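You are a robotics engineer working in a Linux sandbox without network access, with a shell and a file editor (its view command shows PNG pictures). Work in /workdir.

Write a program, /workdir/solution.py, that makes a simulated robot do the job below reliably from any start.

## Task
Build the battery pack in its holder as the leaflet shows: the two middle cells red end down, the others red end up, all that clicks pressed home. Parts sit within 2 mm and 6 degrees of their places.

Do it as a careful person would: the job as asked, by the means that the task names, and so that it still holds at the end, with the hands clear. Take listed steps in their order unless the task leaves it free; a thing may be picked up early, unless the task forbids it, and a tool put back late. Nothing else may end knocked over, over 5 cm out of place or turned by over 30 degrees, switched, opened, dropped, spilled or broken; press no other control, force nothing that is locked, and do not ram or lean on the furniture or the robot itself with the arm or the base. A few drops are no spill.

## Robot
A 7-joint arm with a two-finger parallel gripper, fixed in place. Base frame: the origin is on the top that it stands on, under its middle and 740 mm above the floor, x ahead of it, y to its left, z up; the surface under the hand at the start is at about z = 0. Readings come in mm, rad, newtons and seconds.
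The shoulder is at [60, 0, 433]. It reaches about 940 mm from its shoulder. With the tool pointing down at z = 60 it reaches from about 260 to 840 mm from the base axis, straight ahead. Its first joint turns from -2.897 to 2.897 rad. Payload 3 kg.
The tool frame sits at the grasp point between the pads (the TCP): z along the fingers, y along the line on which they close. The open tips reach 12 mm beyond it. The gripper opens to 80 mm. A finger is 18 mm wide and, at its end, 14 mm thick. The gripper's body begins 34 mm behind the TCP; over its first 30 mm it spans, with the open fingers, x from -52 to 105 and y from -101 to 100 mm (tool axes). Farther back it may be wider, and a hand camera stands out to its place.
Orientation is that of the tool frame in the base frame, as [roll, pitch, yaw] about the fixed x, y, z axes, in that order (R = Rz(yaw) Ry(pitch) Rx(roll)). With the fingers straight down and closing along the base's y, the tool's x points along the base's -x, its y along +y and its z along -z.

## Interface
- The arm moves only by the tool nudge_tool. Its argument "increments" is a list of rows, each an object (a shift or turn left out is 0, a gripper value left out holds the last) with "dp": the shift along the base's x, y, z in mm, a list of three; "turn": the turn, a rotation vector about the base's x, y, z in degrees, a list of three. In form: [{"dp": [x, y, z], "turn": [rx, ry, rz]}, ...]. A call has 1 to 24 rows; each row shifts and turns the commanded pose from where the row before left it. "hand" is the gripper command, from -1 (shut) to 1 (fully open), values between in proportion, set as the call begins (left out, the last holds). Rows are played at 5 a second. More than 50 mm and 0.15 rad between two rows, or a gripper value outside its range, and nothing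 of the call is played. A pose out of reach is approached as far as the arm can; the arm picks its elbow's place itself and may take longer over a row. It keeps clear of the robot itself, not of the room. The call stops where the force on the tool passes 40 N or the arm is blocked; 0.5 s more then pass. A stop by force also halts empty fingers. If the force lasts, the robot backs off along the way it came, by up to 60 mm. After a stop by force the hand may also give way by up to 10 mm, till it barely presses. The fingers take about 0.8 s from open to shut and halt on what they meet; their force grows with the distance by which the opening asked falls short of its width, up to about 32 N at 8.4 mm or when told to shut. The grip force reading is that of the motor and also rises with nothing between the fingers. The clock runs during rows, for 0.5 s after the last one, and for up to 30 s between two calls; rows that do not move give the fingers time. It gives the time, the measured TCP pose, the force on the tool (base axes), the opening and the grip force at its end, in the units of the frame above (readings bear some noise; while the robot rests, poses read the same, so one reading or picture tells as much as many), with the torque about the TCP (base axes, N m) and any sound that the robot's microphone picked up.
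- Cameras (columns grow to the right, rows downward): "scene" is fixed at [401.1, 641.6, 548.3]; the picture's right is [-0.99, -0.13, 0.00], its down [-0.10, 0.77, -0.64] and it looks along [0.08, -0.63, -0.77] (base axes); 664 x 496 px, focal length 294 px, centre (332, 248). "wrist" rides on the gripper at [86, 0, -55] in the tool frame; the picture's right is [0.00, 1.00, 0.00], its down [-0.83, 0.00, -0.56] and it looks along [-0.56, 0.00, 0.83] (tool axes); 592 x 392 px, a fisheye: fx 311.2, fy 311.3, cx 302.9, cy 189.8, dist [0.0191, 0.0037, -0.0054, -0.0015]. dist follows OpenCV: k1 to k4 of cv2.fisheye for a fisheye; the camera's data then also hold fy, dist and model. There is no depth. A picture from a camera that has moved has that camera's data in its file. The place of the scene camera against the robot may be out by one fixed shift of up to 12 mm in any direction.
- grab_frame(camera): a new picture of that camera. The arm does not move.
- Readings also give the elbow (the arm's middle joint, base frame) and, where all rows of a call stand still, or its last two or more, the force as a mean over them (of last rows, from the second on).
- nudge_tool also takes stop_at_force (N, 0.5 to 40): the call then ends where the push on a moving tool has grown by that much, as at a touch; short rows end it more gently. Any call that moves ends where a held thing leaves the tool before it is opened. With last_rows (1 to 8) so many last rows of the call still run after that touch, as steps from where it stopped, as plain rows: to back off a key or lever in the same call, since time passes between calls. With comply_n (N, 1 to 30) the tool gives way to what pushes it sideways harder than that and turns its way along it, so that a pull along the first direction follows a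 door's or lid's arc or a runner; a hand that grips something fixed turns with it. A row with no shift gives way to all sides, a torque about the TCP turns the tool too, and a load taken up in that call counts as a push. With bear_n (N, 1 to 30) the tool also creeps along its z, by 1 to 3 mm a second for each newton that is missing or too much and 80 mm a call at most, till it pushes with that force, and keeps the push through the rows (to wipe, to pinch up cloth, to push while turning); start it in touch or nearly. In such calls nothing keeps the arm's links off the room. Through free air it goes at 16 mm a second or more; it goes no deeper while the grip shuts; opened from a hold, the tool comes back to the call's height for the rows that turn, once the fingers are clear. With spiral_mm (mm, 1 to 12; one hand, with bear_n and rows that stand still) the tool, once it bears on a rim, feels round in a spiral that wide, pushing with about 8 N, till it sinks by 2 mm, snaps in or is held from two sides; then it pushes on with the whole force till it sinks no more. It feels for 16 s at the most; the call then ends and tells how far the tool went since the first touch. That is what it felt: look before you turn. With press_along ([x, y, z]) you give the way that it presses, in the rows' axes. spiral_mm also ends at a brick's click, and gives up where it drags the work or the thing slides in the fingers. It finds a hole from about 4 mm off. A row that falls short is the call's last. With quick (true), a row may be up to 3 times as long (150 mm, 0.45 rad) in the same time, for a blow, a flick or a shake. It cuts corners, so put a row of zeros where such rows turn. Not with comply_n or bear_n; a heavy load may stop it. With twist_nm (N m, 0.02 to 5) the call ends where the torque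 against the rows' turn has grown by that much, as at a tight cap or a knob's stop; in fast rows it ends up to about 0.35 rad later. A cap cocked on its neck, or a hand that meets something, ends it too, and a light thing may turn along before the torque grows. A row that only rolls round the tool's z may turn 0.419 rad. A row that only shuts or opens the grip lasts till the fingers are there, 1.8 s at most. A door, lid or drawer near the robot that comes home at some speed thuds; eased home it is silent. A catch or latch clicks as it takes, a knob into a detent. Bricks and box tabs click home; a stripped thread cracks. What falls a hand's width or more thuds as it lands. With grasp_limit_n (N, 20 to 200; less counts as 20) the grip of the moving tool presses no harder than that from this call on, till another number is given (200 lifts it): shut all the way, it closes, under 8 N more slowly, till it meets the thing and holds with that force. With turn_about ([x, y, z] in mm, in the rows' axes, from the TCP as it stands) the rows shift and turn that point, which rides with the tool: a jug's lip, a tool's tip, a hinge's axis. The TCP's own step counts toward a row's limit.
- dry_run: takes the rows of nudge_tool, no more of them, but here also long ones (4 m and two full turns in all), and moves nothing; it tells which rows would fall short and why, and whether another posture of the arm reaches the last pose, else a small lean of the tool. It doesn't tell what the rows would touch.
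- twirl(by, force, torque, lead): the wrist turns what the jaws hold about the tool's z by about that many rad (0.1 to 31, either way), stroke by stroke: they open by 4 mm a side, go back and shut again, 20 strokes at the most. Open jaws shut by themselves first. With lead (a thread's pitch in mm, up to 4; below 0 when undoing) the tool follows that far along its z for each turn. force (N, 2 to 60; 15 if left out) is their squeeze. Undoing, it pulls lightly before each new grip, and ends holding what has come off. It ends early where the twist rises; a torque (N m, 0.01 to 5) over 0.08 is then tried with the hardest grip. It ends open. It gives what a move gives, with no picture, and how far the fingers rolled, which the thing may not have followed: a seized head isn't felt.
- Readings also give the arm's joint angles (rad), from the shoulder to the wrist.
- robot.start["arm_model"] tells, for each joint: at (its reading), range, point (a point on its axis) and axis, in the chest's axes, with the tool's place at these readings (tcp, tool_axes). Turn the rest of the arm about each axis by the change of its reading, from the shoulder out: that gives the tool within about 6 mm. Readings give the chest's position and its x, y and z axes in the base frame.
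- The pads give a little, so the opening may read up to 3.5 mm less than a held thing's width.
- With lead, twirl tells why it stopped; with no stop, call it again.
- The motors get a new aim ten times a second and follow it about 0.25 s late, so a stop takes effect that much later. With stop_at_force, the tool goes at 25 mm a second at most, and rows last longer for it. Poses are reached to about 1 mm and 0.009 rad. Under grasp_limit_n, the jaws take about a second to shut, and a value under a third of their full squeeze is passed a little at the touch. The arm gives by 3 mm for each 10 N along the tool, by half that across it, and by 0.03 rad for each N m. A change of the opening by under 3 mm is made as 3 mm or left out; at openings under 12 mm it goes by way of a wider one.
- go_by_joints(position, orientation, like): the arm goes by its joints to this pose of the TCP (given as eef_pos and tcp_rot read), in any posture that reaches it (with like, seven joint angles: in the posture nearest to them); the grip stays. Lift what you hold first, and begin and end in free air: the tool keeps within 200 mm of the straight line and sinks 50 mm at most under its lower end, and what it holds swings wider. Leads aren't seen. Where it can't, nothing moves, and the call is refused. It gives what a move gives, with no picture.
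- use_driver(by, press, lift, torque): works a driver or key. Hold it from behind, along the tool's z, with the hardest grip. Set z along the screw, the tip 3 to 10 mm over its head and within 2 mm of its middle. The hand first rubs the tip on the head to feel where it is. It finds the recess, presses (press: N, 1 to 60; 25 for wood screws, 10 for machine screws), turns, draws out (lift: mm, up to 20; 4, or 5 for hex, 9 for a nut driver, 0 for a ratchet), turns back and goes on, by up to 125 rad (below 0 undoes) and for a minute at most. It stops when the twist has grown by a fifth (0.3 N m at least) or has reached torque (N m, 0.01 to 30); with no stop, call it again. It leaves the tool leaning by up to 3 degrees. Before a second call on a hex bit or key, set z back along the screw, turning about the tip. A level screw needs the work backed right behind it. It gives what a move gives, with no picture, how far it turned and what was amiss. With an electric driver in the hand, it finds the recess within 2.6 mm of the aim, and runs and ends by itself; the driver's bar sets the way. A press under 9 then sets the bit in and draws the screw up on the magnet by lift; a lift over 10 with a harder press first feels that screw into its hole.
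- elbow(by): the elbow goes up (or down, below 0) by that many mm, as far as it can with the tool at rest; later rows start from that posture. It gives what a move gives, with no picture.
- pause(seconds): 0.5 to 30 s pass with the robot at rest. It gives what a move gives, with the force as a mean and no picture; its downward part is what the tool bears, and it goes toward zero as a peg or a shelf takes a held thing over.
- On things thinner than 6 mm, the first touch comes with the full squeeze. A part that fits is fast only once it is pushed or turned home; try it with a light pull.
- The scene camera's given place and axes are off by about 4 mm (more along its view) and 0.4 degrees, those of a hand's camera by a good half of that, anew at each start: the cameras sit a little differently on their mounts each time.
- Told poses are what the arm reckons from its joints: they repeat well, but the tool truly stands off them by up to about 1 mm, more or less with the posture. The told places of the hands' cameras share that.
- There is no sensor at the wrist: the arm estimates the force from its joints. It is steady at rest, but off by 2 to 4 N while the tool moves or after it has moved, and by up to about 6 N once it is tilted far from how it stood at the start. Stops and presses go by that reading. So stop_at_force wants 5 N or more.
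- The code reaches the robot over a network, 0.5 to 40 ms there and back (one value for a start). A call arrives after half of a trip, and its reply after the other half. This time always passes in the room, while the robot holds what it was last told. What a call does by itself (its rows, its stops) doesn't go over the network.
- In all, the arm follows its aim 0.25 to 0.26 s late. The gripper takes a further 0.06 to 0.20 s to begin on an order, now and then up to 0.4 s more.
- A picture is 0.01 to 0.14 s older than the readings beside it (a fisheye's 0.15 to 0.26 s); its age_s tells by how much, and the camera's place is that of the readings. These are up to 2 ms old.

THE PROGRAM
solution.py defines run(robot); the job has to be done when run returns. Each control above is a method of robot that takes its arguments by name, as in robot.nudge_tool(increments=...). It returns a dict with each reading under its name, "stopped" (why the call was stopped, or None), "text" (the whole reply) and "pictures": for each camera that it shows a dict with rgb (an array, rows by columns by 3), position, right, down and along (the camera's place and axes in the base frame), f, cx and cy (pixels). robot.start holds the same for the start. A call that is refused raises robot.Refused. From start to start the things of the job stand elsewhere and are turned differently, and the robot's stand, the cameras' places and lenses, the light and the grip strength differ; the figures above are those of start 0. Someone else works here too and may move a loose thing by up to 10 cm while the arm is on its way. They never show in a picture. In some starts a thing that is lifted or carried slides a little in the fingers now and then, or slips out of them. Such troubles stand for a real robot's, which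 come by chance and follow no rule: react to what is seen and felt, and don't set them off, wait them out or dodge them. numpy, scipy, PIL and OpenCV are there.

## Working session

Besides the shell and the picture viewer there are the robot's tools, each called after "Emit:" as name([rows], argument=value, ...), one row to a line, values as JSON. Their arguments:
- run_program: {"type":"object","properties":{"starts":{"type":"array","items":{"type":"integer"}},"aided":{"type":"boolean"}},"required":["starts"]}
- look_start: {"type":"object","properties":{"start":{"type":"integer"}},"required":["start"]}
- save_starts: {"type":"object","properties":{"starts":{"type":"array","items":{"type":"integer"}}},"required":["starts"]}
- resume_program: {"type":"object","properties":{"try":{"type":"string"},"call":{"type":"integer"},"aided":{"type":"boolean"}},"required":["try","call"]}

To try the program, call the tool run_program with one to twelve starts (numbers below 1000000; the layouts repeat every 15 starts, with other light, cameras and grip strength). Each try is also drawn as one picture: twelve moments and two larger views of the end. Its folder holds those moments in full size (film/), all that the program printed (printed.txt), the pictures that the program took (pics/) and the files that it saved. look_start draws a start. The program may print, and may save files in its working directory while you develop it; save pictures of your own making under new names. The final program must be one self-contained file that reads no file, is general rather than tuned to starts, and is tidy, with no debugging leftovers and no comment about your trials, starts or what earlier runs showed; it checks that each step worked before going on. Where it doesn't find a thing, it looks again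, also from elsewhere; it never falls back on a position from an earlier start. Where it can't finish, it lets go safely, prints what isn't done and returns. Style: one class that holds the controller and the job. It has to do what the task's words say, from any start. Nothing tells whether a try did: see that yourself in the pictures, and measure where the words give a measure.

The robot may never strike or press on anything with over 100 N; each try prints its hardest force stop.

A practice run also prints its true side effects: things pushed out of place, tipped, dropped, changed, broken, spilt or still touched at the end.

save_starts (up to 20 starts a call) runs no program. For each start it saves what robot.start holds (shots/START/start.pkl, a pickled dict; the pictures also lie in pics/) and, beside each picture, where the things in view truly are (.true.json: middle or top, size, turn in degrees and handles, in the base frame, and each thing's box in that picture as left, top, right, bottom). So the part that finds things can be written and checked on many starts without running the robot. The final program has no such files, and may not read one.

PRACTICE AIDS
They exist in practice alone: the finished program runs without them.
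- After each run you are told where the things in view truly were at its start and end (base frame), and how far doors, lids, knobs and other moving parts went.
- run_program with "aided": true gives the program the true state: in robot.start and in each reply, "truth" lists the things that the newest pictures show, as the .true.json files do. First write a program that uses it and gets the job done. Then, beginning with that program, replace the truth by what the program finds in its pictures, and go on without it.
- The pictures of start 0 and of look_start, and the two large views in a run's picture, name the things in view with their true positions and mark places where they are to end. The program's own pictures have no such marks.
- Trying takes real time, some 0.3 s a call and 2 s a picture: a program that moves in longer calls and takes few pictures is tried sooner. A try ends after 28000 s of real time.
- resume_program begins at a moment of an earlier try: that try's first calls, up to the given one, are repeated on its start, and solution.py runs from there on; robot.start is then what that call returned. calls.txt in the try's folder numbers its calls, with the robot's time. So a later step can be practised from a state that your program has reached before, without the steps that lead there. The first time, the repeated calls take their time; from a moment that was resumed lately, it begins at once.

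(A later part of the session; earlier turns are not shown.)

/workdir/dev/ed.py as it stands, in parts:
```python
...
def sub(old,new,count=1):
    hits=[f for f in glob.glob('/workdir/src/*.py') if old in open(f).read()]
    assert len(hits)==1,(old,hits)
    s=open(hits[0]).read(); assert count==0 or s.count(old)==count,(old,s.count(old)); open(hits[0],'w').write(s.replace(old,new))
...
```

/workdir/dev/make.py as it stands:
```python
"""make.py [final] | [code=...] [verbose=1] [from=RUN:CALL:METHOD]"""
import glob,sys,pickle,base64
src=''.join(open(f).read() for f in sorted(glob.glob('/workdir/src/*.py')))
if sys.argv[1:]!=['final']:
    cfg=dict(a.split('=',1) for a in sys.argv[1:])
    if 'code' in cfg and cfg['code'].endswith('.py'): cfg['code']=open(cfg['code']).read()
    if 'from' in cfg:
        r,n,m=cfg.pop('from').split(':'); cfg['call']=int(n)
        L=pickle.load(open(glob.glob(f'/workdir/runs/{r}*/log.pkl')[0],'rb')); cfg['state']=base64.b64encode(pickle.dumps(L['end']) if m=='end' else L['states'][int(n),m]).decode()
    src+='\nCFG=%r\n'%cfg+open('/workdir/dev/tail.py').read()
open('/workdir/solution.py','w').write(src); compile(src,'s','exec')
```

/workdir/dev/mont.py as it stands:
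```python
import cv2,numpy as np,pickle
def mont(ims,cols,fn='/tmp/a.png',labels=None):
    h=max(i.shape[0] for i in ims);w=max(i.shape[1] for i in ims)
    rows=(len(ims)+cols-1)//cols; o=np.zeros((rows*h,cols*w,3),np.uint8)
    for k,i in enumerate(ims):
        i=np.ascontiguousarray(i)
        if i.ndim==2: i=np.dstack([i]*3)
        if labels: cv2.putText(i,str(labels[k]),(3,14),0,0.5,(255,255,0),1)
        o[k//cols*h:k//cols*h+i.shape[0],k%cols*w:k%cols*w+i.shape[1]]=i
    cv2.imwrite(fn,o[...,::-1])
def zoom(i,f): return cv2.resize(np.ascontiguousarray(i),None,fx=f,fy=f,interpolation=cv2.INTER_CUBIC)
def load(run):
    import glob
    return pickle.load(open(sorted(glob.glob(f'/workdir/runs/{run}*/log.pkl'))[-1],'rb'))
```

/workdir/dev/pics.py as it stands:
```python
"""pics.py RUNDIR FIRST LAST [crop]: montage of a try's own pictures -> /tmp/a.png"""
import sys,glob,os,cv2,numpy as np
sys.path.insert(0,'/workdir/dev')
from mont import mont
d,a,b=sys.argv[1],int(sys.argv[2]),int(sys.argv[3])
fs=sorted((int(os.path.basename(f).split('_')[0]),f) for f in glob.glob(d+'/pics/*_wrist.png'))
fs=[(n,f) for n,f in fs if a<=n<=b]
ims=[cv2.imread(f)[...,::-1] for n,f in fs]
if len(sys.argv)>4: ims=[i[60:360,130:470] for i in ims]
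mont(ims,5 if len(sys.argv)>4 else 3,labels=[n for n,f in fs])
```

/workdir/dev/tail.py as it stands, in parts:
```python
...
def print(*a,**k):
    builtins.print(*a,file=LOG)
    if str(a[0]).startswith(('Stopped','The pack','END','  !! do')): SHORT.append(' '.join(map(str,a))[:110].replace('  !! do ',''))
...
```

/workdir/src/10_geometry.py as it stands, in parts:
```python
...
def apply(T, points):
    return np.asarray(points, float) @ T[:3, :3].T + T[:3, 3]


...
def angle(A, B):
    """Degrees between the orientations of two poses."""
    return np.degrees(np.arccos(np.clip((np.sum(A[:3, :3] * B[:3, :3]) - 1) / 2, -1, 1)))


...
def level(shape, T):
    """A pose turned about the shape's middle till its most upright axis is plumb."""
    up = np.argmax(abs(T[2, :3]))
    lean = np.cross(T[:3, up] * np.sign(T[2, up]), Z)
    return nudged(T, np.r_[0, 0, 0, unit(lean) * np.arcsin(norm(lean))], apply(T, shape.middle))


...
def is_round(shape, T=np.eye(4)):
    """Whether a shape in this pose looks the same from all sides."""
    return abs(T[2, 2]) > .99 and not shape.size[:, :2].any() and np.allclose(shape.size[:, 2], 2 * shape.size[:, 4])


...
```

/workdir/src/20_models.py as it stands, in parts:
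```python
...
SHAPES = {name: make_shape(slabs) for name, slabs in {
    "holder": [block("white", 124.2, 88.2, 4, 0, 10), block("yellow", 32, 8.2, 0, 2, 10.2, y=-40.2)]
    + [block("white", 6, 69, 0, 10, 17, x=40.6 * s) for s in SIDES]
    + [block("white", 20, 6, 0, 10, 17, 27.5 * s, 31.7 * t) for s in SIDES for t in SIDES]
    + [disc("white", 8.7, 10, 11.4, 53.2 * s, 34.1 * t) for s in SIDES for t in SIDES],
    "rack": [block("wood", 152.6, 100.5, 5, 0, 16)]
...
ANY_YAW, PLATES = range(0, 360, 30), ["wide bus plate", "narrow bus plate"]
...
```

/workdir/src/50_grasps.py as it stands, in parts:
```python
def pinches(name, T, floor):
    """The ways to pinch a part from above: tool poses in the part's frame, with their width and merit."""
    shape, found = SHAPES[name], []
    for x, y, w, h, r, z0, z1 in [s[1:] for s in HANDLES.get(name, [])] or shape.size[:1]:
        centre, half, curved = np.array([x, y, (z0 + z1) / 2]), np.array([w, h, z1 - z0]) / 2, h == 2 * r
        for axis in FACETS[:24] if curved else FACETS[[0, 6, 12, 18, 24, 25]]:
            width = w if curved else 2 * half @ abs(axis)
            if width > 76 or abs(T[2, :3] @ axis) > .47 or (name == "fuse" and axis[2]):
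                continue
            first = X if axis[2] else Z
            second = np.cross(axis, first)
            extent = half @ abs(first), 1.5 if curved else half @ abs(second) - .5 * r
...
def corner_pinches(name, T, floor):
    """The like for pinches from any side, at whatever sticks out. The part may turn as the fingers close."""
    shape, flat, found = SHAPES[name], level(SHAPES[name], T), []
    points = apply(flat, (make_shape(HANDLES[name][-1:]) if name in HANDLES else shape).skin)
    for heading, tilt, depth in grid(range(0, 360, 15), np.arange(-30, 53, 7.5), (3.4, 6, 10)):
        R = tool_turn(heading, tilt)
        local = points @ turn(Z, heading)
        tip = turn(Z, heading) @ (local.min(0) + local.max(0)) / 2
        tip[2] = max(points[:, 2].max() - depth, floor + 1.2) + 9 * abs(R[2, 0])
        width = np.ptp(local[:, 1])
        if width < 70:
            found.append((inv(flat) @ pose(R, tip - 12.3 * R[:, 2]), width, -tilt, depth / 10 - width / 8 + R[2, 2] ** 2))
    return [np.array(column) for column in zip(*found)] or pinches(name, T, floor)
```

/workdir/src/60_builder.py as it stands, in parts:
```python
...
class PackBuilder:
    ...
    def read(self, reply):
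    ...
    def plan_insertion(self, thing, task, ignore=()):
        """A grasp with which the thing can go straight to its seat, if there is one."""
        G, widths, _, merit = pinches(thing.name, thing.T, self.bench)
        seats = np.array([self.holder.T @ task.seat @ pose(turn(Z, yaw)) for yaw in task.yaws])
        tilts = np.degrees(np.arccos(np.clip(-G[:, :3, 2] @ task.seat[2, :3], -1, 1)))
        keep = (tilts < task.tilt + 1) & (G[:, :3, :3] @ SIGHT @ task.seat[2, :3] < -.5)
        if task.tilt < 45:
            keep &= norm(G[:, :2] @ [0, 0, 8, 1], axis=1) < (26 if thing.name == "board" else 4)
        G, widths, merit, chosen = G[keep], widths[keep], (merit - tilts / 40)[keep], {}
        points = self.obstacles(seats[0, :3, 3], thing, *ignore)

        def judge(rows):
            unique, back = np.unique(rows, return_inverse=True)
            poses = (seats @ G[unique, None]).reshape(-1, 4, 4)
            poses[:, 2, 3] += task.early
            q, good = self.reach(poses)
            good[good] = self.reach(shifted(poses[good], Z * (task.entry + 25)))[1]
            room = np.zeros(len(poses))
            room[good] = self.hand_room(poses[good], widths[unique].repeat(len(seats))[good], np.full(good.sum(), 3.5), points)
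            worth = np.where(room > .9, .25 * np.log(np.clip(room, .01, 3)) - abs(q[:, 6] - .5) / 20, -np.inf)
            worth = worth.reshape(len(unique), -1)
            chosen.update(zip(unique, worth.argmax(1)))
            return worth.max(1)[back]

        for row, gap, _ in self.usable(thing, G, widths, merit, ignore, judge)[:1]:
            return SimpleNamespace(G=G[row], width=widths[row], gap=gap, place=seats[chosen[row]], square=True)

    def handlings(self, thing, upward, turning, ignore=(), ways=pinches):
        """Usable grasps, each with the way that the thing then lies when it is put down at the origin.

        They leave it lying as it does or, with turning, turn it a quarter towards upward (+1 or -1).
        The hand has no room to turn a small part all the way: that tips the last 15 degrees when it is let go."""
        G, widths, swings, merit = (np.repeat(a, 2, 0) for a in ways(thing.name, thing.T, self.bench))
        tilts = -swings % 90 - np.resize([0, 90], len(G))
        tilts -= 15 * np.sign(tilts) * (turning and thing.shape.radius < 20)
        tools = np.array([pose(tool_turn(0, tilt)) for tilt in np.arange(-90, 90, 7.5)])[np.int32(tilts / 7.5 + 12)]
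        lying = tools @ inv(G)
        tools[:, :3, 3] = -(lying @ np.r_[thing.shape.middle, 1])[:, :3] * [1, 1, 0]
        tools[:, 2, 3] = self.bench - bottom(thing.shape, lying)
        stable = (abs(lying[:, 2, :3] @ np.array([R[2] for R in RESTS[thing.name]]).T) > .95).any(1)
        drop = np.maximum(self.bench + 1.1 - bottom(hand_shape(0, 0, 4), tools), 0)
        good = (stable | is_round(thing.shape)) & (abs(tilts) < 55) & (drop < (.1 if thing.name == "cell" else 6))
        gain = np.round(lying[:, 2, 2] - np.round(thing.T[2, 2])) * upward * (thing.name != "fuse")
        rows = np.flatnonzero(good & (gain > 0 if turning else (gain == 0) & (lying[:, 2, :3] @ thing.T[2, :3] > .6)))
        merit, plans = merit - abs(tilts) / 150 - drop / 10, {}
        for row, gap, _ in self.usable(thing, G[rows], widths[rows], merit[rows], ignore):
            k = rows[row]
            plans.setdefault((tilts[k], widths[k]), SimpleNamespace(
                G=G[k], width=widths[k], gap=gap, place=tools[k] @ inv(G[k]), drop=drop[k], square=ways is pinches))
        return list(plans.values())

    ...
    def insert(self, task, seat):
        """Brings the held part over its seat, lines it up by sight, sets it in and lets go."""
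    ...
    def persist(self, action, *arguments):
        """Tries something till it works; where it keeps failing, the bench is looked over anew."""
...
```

View /tmp/a.png

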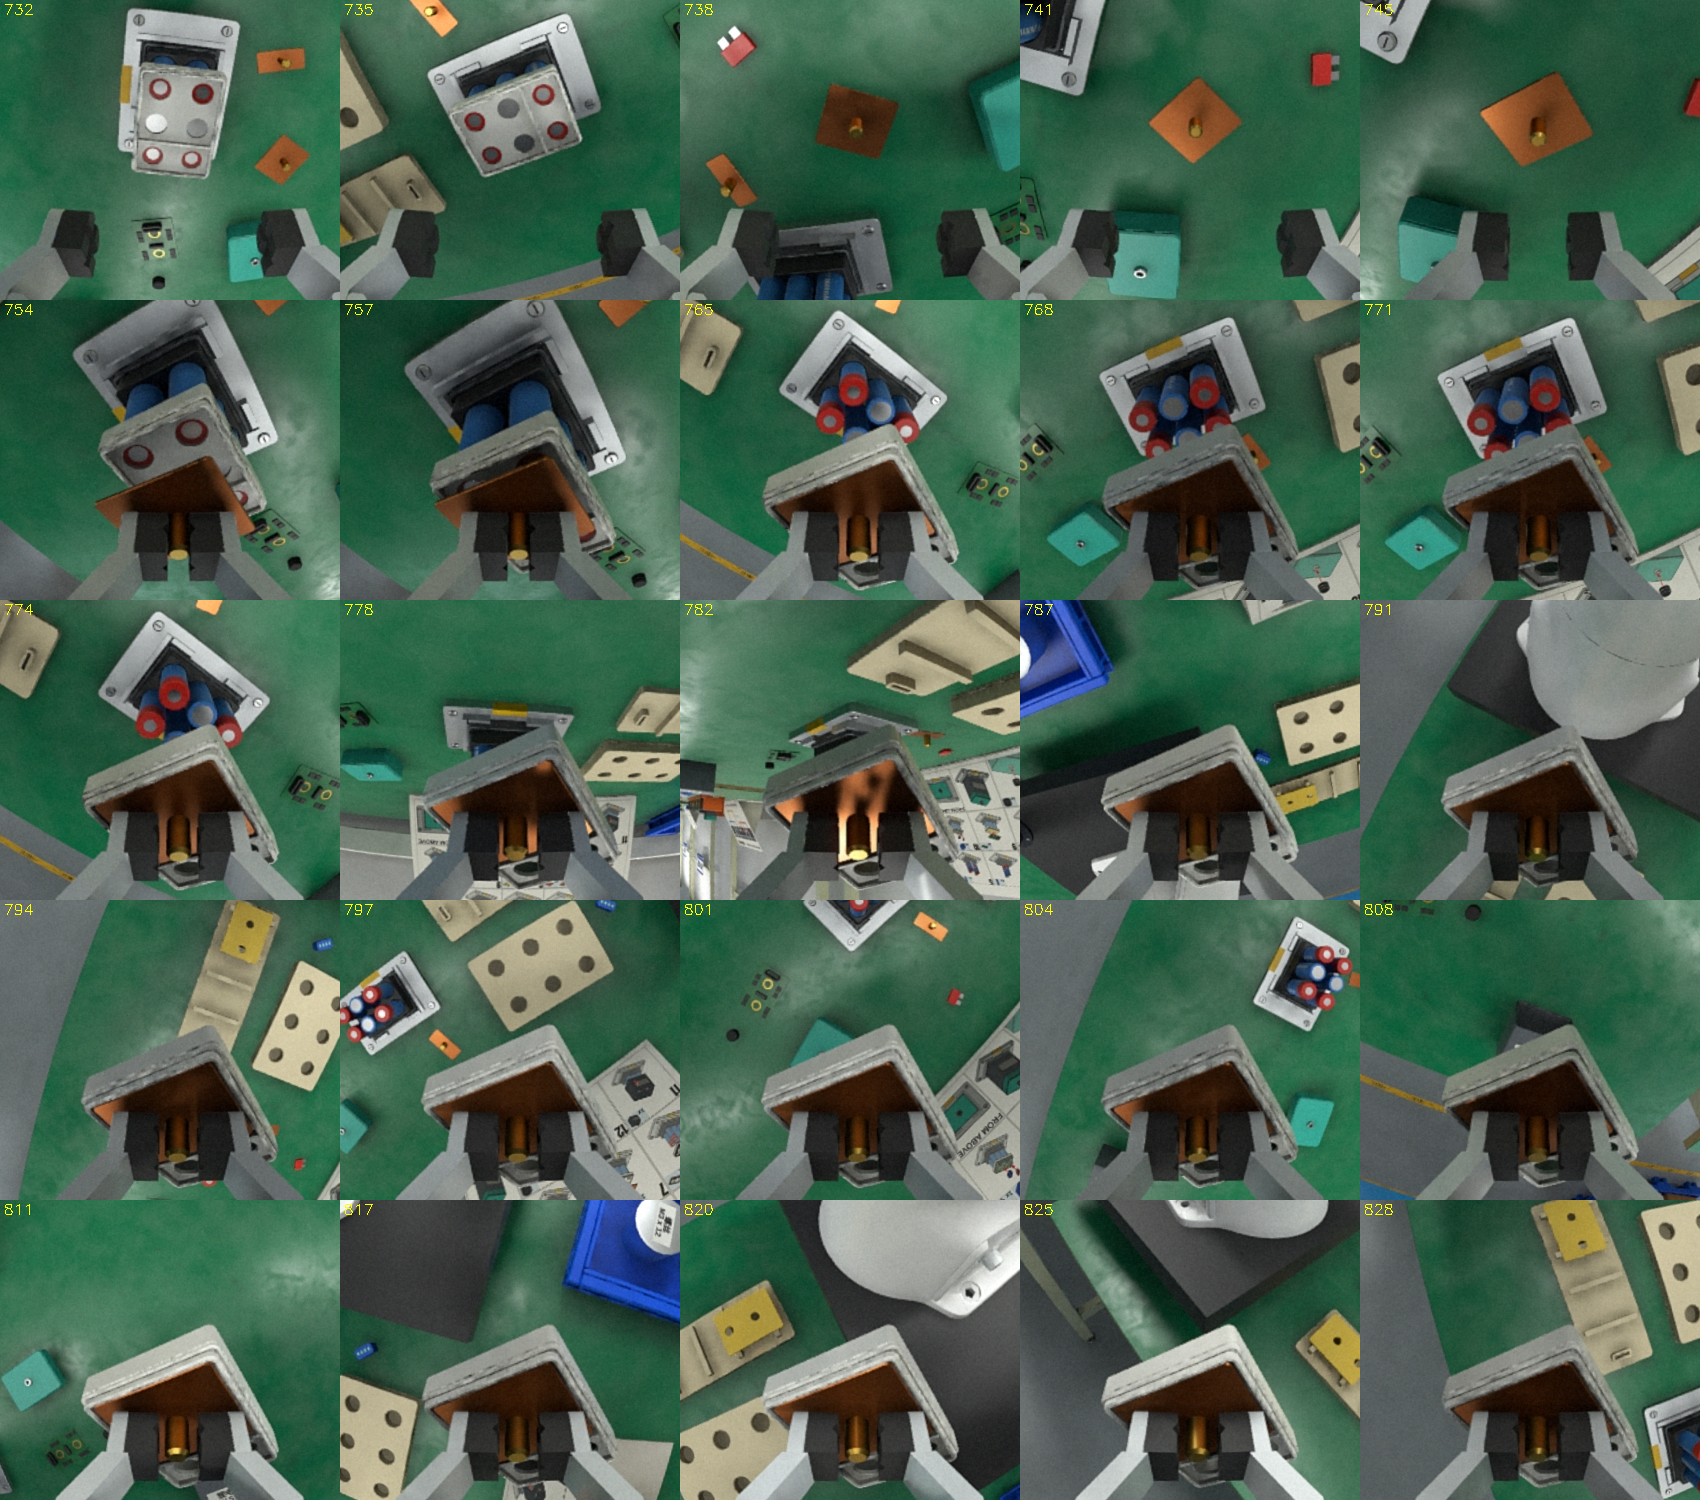

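```bash
cd /workdir && python - <<'E'
import cv2,sys,json
sys.path.insert(0,'dev')
from mont import *
d='runs/037_start126/pics/'
ims=[zoom(cv2.imread(d+f'{n}_wrist.png')[170:392,190:430,::-1],3) for n in (754,757,765,782,791,817)]
mont(ims,3)
for n in (745,754,757,765): print(n,json.load(open(d+f'{n}_wrist.json')))
E
grep -h "plan_insertion\|pick@\|sink@\|check_hold" <(awk '/=== do/{p=($0~/bus plate/)} p' runs/036_start9[1-6]/log.txt) | head -70
```

```text
745 {'position': [485.6, 123.0, 127.3], 'right': [-0.5311, 0.8473, -0.0052], 'down': [0.7, 0.4423, 0.5606], 'along': [0.4773, 0.294, -0.8281], 'f': 311.2, 'cx': 302.9, 'cy': 189.8, 'fy': 311.3, 'dist': [0.0191, 0.0037, -0.0054, -0.0015], 'model': 'fisheye', 'age_s': 0.19}
754 {'position': [412.6, 97.7, 178.6], 'right': [0.4939, 0.8695, -0.0022], 'down': [0.7186, -0.4068, 0.5642], 'along': [0.4896, -0.2802, -0.8257], 'f': 311.2, 'cx': 302.9, 'cy': 189.8, 'fy': 311.3, 'dist': [0.0191, 0.0037, -0.0054, -0.0015], 'model': 'fisheye', 'age_s': 0.206}
757 {'position': [412.5, 97.4, 160.3], 'right': [0.4939, 0.8696, -0.0038], 'down': [0.7234, -0.4084, 0.5565], 'along': [0.4824, -0.2776, -0.8308], 'f': 311.2, 'cx': 302.9, 'cy': 189.8, 'fy': 311.3, 'dist': [0.0191, 0.0037, -0.0054, -0.0015], 'model': 'fisheye', 'age_s': 0.206}
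765 {'position': [440.9, 115.5, 262.8], 'right': [0.795, 0.6067, 0.001], 'down': [0.5524, -0.7246, 0.4121], 'along': [0.2506, -0.3271, -0.9112], 'f': 311.2, 'cx': 302.9, 'cy': 189.8, 'fy': 311.3, 'dist': [0.0191, 0.0037, -0.0054, -0.0015], 'model': 'fisheye', 'age_s': 0.211}
  plan_insertion@688 w 8 gap 6 tcp(part) [ 0. -0. 15.] tilt 0 cam +0 -> [489.  54.  83.] up [-0.  0.  1.] 
  pick@688 w 7.0 off [-0.  -0.   0.1] [-0.  -0.1 -0.2] 
    check_hold@701 sup 0.86 [-0.   0.1 -0.2] [ 0.1 -0.  -0. ] true [ 1.   0.1 -0.4]
    check_hold@704 sup 0.84 [-0.2 -0.1 -0.2] [-0.4 -0.1  0.3] true [ 1.3 -0.   0.1]
    sink@706 True [0.2 0.5 0.2] F [ 0.4  0.7 10.6]
  plan_insertion@721 w 8 gap 6 tcp(part) [ 0. -0. 17.] tilt 0 cam -0 -> [522.  54.  83.] up [-0.  0.  1.] 
  pick@721 w 6.7 off [-0.7  0.   0.4] [0.1 0.  0.2] 
    check_hold@734 sup 0.88 [-0.3  0.2 -0.3] [ 0.1 -0.  -0.2] true [ 1.3 -0.   0.3]
    check_hold@737 sup 0.85 [ 0.1  0.  -0.1] [-0.   0.  -0.1] true [1.  0.5 0.3]
    sink@739 True [ 0.7 -0.5  0.1] F [0.4 2.2 1.2]
  plan_insertion@624 w 8 gap 6 tcp(part) [ 0. -0. 17.] tilt 0 cam -0 -> [ 561. -105.   83.] up [-0. -0.  1.] 
  pick@624 w 6.9 off [-0.1  0.   0.2] [0.1 0.1 0.2] 
    check_hold@637 sup 0.89 [-0.3  0.1 -0.2] [-0.3 -0.  -0.2] true [ 0.5 -0.4  0.5]
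    check_hold@640 sup 0.87 [-0.2 -0.3 -0.2] [-0.3  0.2  0. ] true [ 0.7 -0.4  1. ]
    sink@642 True [-1.1  0.5  0.5] F [-1.7  1.6  7.6]
  plan_insertion@659 w 8 gap 6 tcp(part) [ 0. -0. 17.] tilt 0 cam -0 -> [ 528. -105.   83.] up [-0. -0.  1.] 
  pick@659 w 6.7 off [ 0.3 -0.   0.8] [-0.   0.1  0.2] 
    check_hold@675 sup 0.89 [-0.4  0.2 -0.4] [ 0.1 -0.  -0.3] true [ 0.4 -0.1  1. ]
    check_hold@678 sup 0.93 [ 0.1  0.  -0. ] [-0.  -0.1 -0.2] true [ 1.1 -0.3  0.3]
    sink@680 True [-0.5  0.5  0.5] F [1.4 0.2 1.8]
  plan_insertion@656 w 8 gap 6 tcp(part) [-0.  0. 15.] tilt 0 cam +0 -> [560. 196.  83.] up [-0.  0.  1.] 
  pick@656 w 6.6 off [0.1 0.  0.1] [ 0.1 -0.2  0.2] 
    check_hold@669 sup 0.89 [-0.4  0.1 -0.4] [-0.2 -0.1  0.3] true [ 1.  -0.9  0.2]
    check_hold@672 sup 0.81 [ 0.4 -0.   0.1] [ 0.1 -0.1 -0.2] true [-0.  -1.1  0.2]
    sink@674 True [ 0.8 -0.8 -0.2] F [0.  1.2 0.2]
  plan_insertion@704 w 8 gap 6 tcp(part) [-0.  0. 17.] tilt 0 cam +0 -> [528. 196.  83.] up [-0.  0.  1.] 
  pick@704 w 6.6 off [-0.2  0.  -0.6] [ 0.1  0.  -0.1] 
  plan_insertion@729 w 8 gap 6 tcp(part) [-0.  0. 17.] tilt 0 cam -0 -> [528. 196.  83.] up [-0.  0.  1.] 
  pick@729 w 7.0 off [ 0.2  0.  -0. ] [ 0.1 -0.1 -0. ] 
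    check_hold@742 sup 0.73 [-0.1  0.2 -0. ] [-0.1 -0.   0.1] true [ 0.   0.2 -0.4]
    check_hold@745 sup 0.82 [-0.  -0.1  0. ] [-0.2 -0.   0.1] true [ 0.9 -0.1 -0.3]
    sink@747 True [-0.3 -0.3 -0.6] F [ 1.6 -0.7  6. ]
  plan_insertion@528 w 8 gap 6 tcp(part) [ 0. -0. 15.] tilt 0 cam -0 -> [561. 196.  83.] up [-0. -0.  1.] 
  pick@528 w 7.0 off [-0.4 -0.   0.3] [-0.1 -0.   0.2] 
    check_hold@541 sup 0.89 [-0.2  0.2  0.4] [0.5 0.1 5.3] true [ 1.2 -0.2  1. ]
    check_hold@544 sup 0.86 [0.  0.  0.1] [ 0.  -0.1  0.3] true [ 1.1 -0.3  0.3]
    sink@546 True [-0.9 -0.1  1.4] F [-0.7  0.2  0.7]
  plan_insertion@579 w 8 gap 6 tcp(part) [ 0. -0. 17.] tilt 0 cam -0 -> [528. 195.  83.] up [-0. -0.  1.] 
  plan_insertion@579 w 8 gap 6 tcp(part) [ 0. -0. 17.] tilt 0 cam -0 -> [528. 195.  83.] up [-0. -0.  1.] 
  pick@579 w 7.0 off [-0.2 -0.   0.3] [-0.1  0.  -0.1] 
    check_hold@598 sup 0.81 [-0.3  0.  -0.2] [-0.2 -0.  -0.1] true [-0.2 -0.4  1. ]
  plan_insertion@609 w 8 gap 6 tcp(part) [ 0. -0. 17.] tilt 0 cam +0 -> [528. 195.  83.] up [-0. -0.  1.] 
  pick@609 w 6.8 off [ 0.3 -0.   0.3] [-0.1 -0.1  0.1] 
    check_hold@622 sup 0.85 [-0.2  0.1 -0.3] [-0.1 -0.   0. ] true [ 0.7 -0.6  0.1]
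    check_hold@625 sup 0.84 [ 0.1  0.  -0. ] [ 0.1 -0.  -0. ] true [ 0.4 -0.4  0. ]
    sink@627 True [-0.1  0.   0.2] F [-2.7 -0.7  0. ]
  plan_insertion@758 w 8 gap 6 tcp(part) [ 0. -0. 15.] tilt 0 cam -0 -> [ 534. -259.   83.] up [-0. -0.  1.] 
  plan_insertion@758 w 8 gap 6 tcp(part) [ 0. -0. 15.] tilt 0 cam -0 -> [ 534. -259.   83.] up [-0. -0.  1.] 
  pick@758 w 7.0 off [ 0.6 -0.   0.3] [-0.   0.1 -0.1] 
    check_hold@775 sup 0.92 [-0.3 -0.1 -0.1] [-0.6 -0.1  0.7] true [0.7 0.4 0. ]
  plan_insertion@786 w 8 gap 6 tcp(part) [-0.  0. 15.] tilt 0 cam -0 -> [ 534. -259.   83.] up [0. 0. 1.] 
  pick@786 w 6.7 off [-0.   0.   0.2] [0.1 0.1 0. ] 
    check_hold@799 sup 0.84 [-0.4  0.1 -0.1] [-0.  -0.2  0.1] true [0.3 0.6 0. ]
    check_hold@802 sup 0.80 [ 0.1 -0.   0.2] [ 0.1 -0.2 -0.3] true [ 0.5 -0.1  0.2]
    sink@804 True [-0.4  0.   0.1] F [0.5 1.6 1.4]
  plan_insertion@818 w 8 gap 6 tcp(part) [ 0. -0. 17.] tilt 0 cam -0 -> [ 511. -236.   83.] up [-0. -0.  1.] 
  pick@818 w 6.7 off [ 0.1  0.  -0. ] [0.1 0.  0.1] 
    check_hold@831 sup 0.78 [-0.2  0.1 -0.2] [-0.1 -0.1  0.2] true [ 1.   0.1 -0.2]
    check_hold@834 sup 0.85 [ 0.1 -0.1  0.1] [-0.3 -0.   0.3] true [ 0.8  0.5 -0.5]
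    sink@836 True [-0.   0.3 -0.2] F [-0.8  2.   6.5]
  plan_insertion@697 w 8 gap 6 tcp(part) [-0.  0. 15.] tilt 0 cam -0 -> [489.  55.  83.] up [0. 0. 1.] 
  pick@697 w 7.0 off [ 0.5  0.  -0.2] [ 0.1 -0.1 -0.1] 
    check_hold@710 sup 0.85 [-0.3  0.2 -0.1] [-0.3  0.1  0.1] true [ 0.4  0.2 -0.2]
    check_hold@713 sup 0.86 [-0.  0.  0.] [-0.2 -0.2  0.1] true [ 0.5 -0.5 -0.4]
    sink@715 True [ 0.6 -0.5 -0.6] F [-1.  -0.2  5.4]
  plan_insertion@742 w 8 gap 6 tcp(part) [ 0. -0. 17.] tilt 0 cam -0 -> [522.  55.  83.] up [-0. -0.  1.] 
  pick@742 w 7.0 off [ 0.5 -0.   0.3] [-0.2  0.   0.2] 
    check_hold@756 sup 0.75 [-2.1  0.3  1.6] [ 0.6 -1.1  0.7] true [ 2.5  0.2 -1.9]
    check_hold@759 sup 0.64 [-0.  -0.2 -0. ] [ 0.   0.  -0.2] true [ 2.7  0.  -1.9]
    sink@761 True [ 1.  -0.6 -1.5] F [ 0.  -0.2  4.1]
```

View /tmp/a.png

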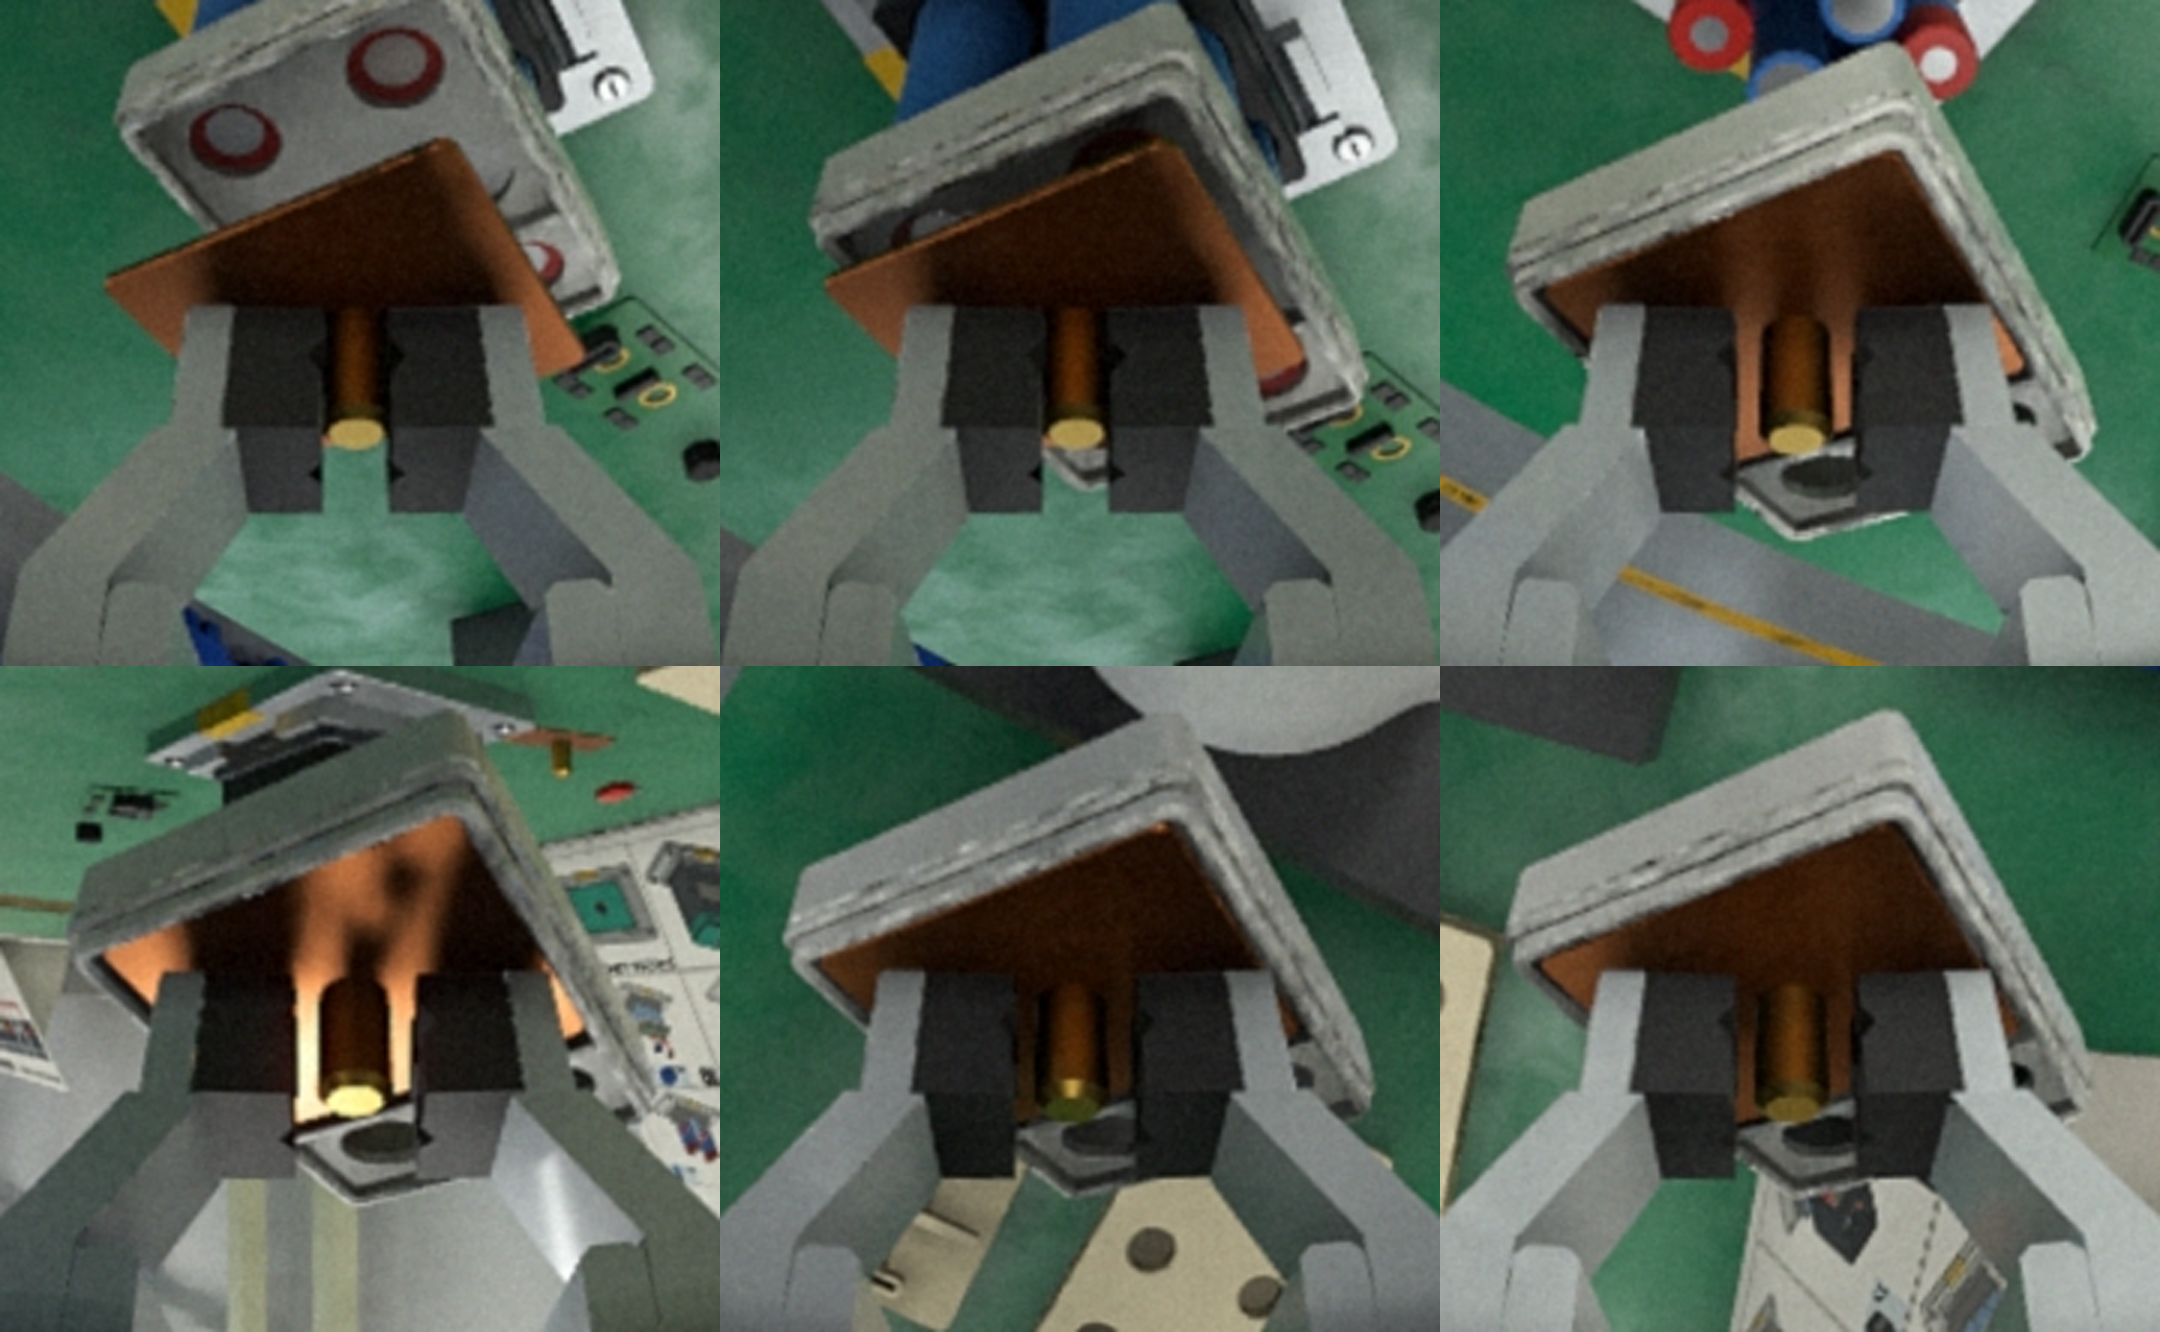

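```bash
cd /workdir && python dev/pics.py runs/037_start127 60 165 crop; awk '$1>60' runs/037_start127/calls.txt | awk '{printf "%s:%s ", $1,substr($4,1,2)} END {print ""}'
```

```text
61:go 62:go 63:pa 64:gr 65:go 66:pa 67:gr 68:go 69:pa 70:gr 71:nu 72:go 73:go 74:pa 75:gr 76:nu 77:nu 78:nu 79:nu 80:nu 81:nu 82:nu 83:go 84:pa 85:gr 86:go 87:pa 88:gr 89:go 90:pa 91:gr 92:go 93:pa 94:gr 95:go 96:pa 97:gr 98:go 99:pa 100:gr 101:nu 102:go 103:pa 104:gr 105:go 106:pa 107:gr 108:nu 109:go 110:go 111:pa 112:gr 113:go 114:pa 115:gr 116:go 117:go 118:pa 119:gr 120:go 121:pa 122:gr 123:go 124:pa 125:gr 126:go 127:pa 128:gr 129:go 130:go 131:pa 132:gr 133:go 134:go 135:pa 136:gr 137:go 138:pa 139:gr 140:go 141:pa 142:gr 143:nu 144:go 145:pa 146:gr 147:go 148:pa 149:gr 150:nu 151:go 152:pa 153:gr 154:go 155:pa 156:gr 157:nu 158:go 159:go 160:pa 161:gr 162:go 163:pa 164:gr 165:go 166:pa 167:gr 168:go 169:pa 170:gr 171:go 172:pa 173:gr 174:go 175:pa 176:gr 177:go 178:go 179:pa 180:gr 181:go 182:go 183:pa 184:gr 185:go 186:pa 187:gr 188:go 189:pa 190:gr 191:nu 192:go 193:pa 194:gr 195:go 196:pa 197:gr 198:nu 199:go 200:pa 201:gr 202:go 203:pa 204:gr 205:nu 206:go 207:go 208:pa 209:gr 210:go 211:pa 212:gr 213:go 214:pa 215:gr 216:go 217:pa 218:gr 219:go 220:pa 221:gr 222:go 223:pa 224:gr 225:go 226:go 227:pa 228:gr 229:go 230:go 231:pa 232:gr 233:go 234:pa 235:gr 236:go 237:pa 238:gr 239:nu 240:go 241:pa 242:gr 243:go 244:pa 245:gr 246:nu 247:go 248:pa 249:gr 250:go 251:pa 252:gr 253:nu 254:nu 255:nu 
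```

View /tmp/a.png

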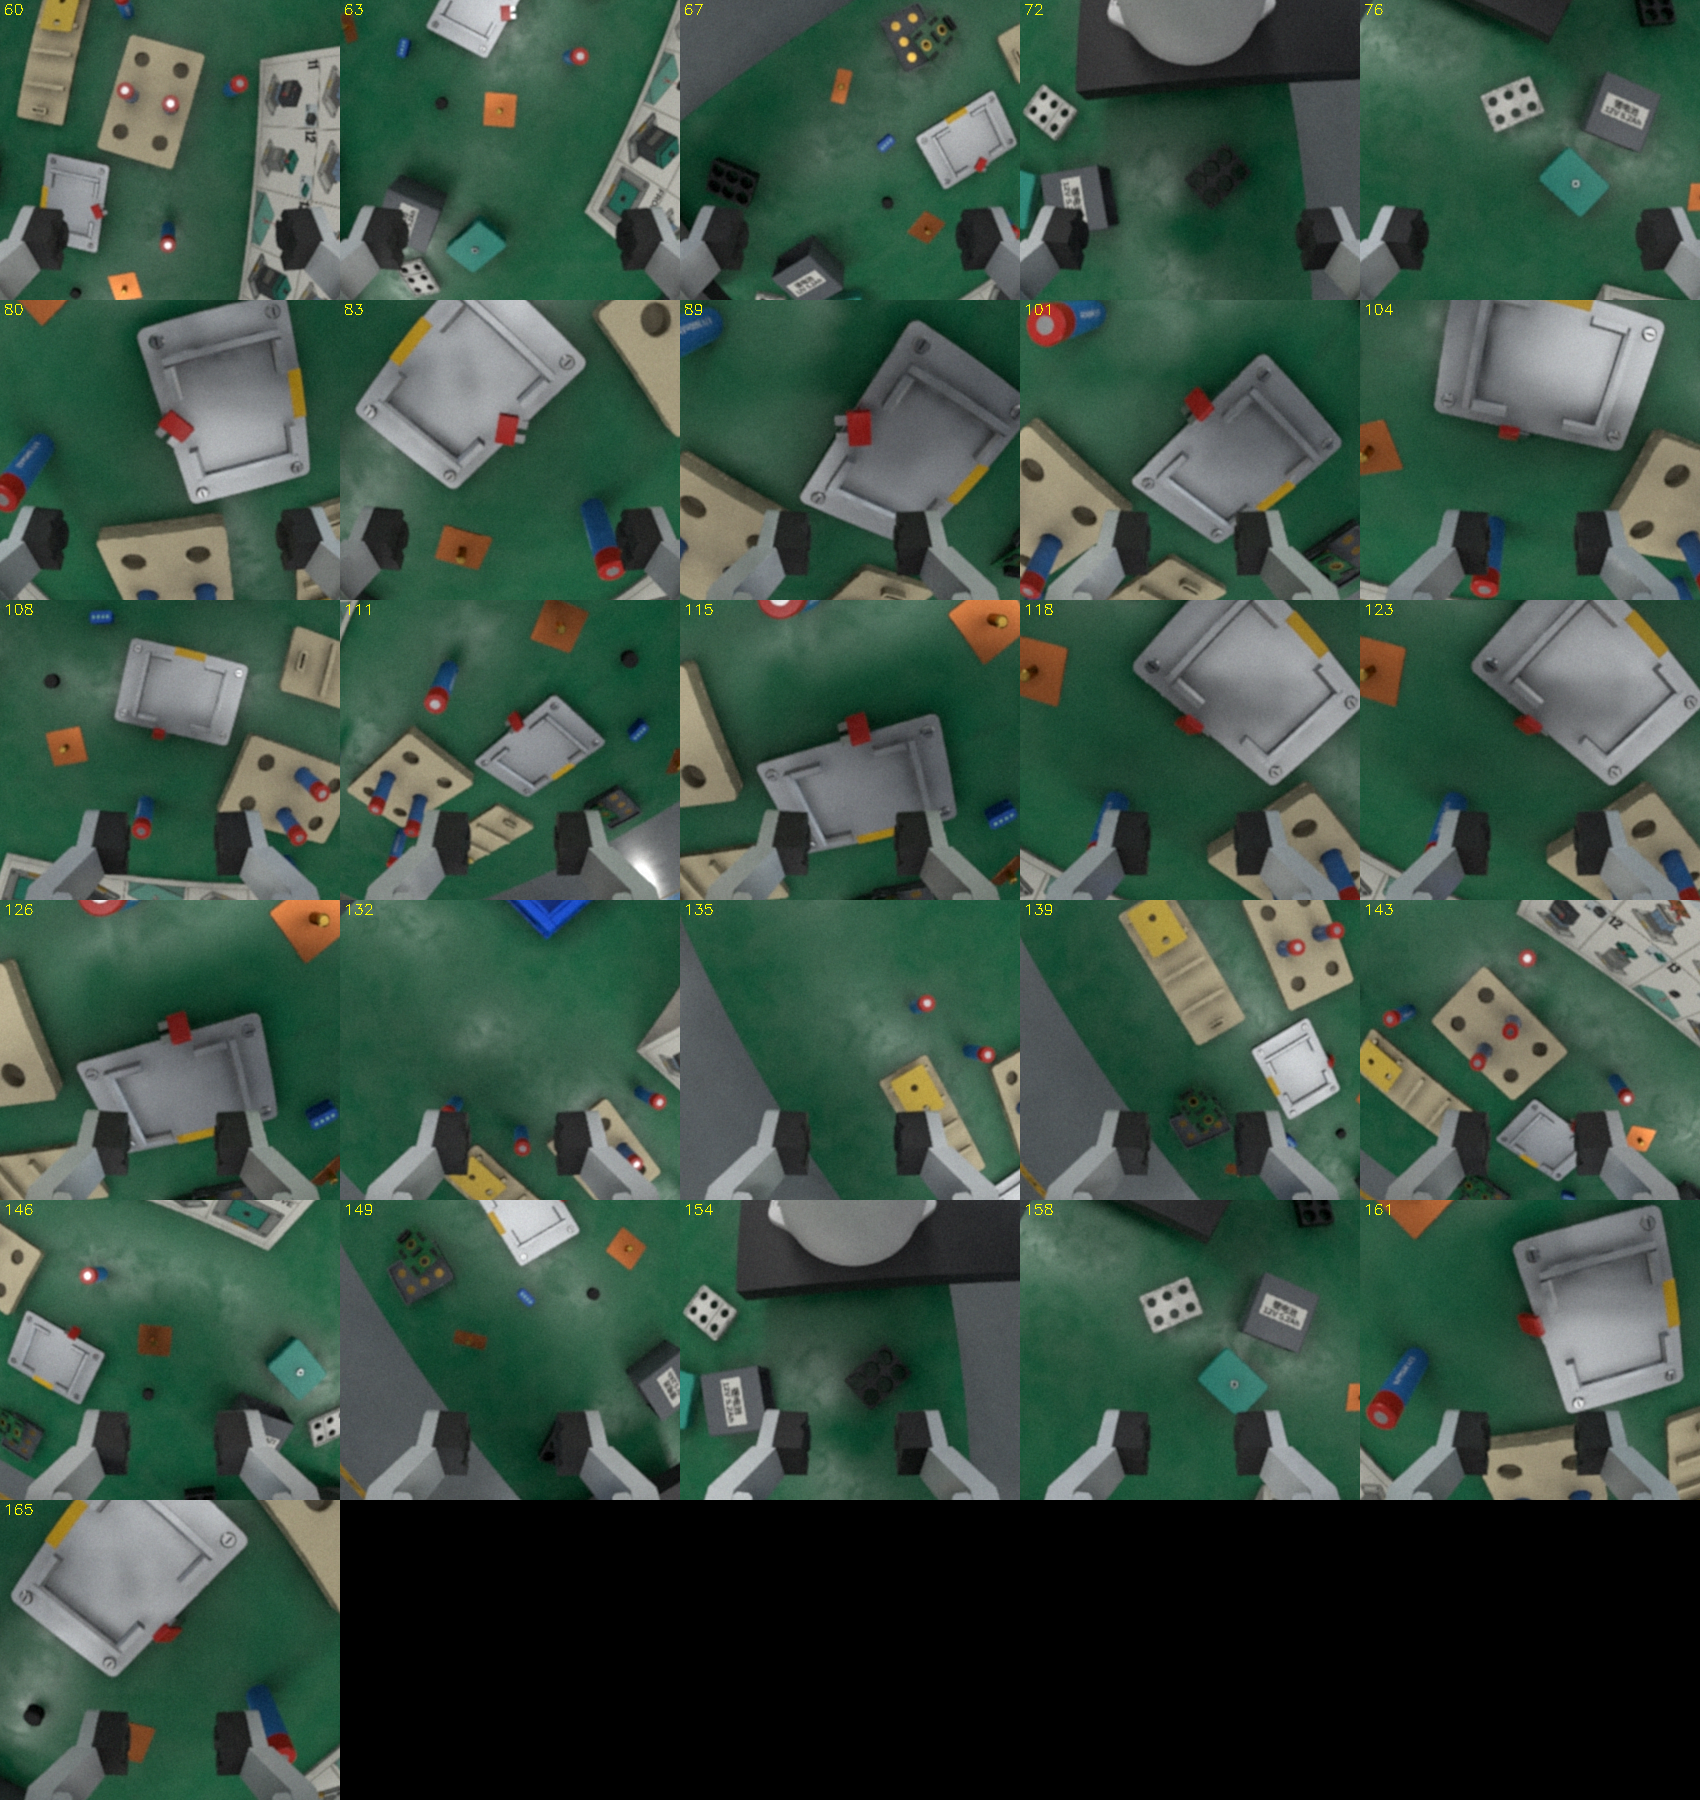

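```bash
cd /workdir && cat dev/ed.py && python - <<'E'
exec(open('dev/ed.py').read())
sub('''    shape, found = SHAPES[name], []
    for x, y, w, h, r, z0, z1 in [s[1:]''','''    shape, found = SHAPES[name], [(np.zeros((0, 4, 4)), [], [], [])]
    for x, y, w, h, r, z0, z1 in [s[1:]''')
sub('''    shape, flat, found = SHAPES[name], level(SHAPES[name], T), []
    points = apply(flat, (make_shape''','''    shape, flat, found = SHAPES[name], level(SHAPES[name], T), []
    if angle(flat, T) > 15:   # the hand can't lean that far with the part, which then topples when it is put down
        flat = T
    points = apply(flat, (make_shape''')
sub('''        good = (stable | is_round(thing.shape)) & (abs(tilts) < 55)''','''        stable |= is_round(thing.shape) | (ways is corner_pinches)
        good = stable & (abs(tilts) < 55)''')
sub('''        G, widths, merit, chosen = G[keep]''','''        if thing.name in PLATES:   # the fingertips stay above the spacer's rim, so that they are free to open
            keep &= G[:, 2, 3] > 16
        G, widths, merit, chosen = G[keep]''')
E
cat > /tmp/c127.py <<'E'
for a in b.find_holder, b.survey, b.uncover: b.persist(a)
E
python dev/make.py code=/tmp/c127.py cap=400
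```

```text
import glob,re
def sub(old,new,count=1):
    hits=[f for f in glob.glob('/workdir/src/*.py') if old in open(f).read()]
    assert len(hits)==1,(old,hits)
    s=open(hits[0]).read(); assert count==0 or s.count(old)==count,(old,s.count(old)); open(hits[0],'w').write(s.replace(old,new))
def redef(name,new):
    """replace a whole def (function or method)"""
    for f in glob.glob('/workdir/src/*.py'):
        s=open(f).read(); m=re.search(r'^( *)def %s\(.*\n(?:(?:\1 +.*)?\n)*'%name,s,re.M)
        if m and len(m.group(1))==len(new.lstrip('\n'))-len(new.lstrip('\n').lstrip(' ')) or (m and not new.strip()):
            tail=len(m.group(0))-len(m.group(0).rstrip('\n'))
            open(f,'w').write(s[:m.start()]+(new.strip('\n')+'\n'*tail if new.strip() else '')+s[m.end():]); return
    raise SystemExit('no def '+name)
```

Emit:
resume_program(try="037_start127", call=82, aided=true)

```text
start 127: the program ran to its end; ended at 440 s after 190 calls; force stops 0; side effects: none; picture: runs/038_start127/film.png
truly, at the start (base frame, mm): pack foot middle [550.0, 51.0, 6.0], turned -93.0 degrees; lower cell spacer middle [242.0, 16.0, 10.0], turned -53.0 degrees; lithium cell middle [818.0, -131.0, 33.0], turned -51.0 degrees; lithium cell middle [907.0, -96.0, 33.0], turned 129.0 degrees; lithium cell middle [707.0, -160.0, 37.0], turned 140.0 degrees; lithium cell middle [701.0, -212.0, 37.0], turned 150.0 degrees; lithium cell middle [542.0, -239.0, 33.0], turned -124.0 degrees; lithium cell middle [738.0, -284.0, 33.0], turned 61.0 degrees; upper cell spacer middle [137.0, -205.0, 7.0], turned 50.0 degrees; wide bus plate middle [439.0, -194.0, 8.0], turned 114.0 degrees; narrow bus plate middle [442.0, 45.0, 8.0], turned -46.0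 degrees; insulating plate middle [809.0, -40.0, 18.0], turned -180.0 degrees; protection board middle [579.0, 39.0, 16.0], turned -169.0 degrees; red fuse middle [551.0, -145.0, 13.0], turned -93.0 degrees; charge indicator middle [452.0, -47.0, 7.0], turned 103.0 degrees; pack sleeve middle [260.0, -154.0, 28.0], turned -174.0 degrees
truly, at the end (base frame, mm): pack foot middle [550.0, 51.0, 6.0], turned -93.0 degrees; lower cell spacer middle [242.0, 16.0, 10.0], turned -53.0 degrees; lithium cell middle [907.0, -96.0, 33.0], turned 129.0 degrees; lithium cell middle [707.0, -160.0, 37.0], turned 140.0 degrees; lithium cell middle [701.0, -212.0, 37.0], turned 150.0 degrees; lithium cell middle [542.0, -239.0, 33.0], turned -124.0 degrees; lithium cell middle [738.0, -284.0, 33.0], turned 61.0 degrees; upper cell spacer middle [137.0, -205.0, 7.0], turned 50.0 degrees; wide bus plate middle [439.0, -194.0, 8.0], turned 114.0 degrees; narrow bus plate middle [442.0, 45.0, 8.0], turned -46.0 degrees; insulating plate middle [809.0, -40.0, 18.0], turned -180.0 degrees; protection board middle [470.0, -280.0, 5.0], turned 151.0 degrees; red fuse middle [371.0, -301.0, 3.0], turned 137.0 degrees; charge indicator middle [452.0, -47.0, 7.0], turned 103.0 degrees; pack sleeve middle [260.0, -154.0, 28.0], turned -174.0 degrees; pack lid middle [253.0, -256.0, 16.0], turned 164.0 degrees
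END calls 190 real 259 wait 157 sim 440
```

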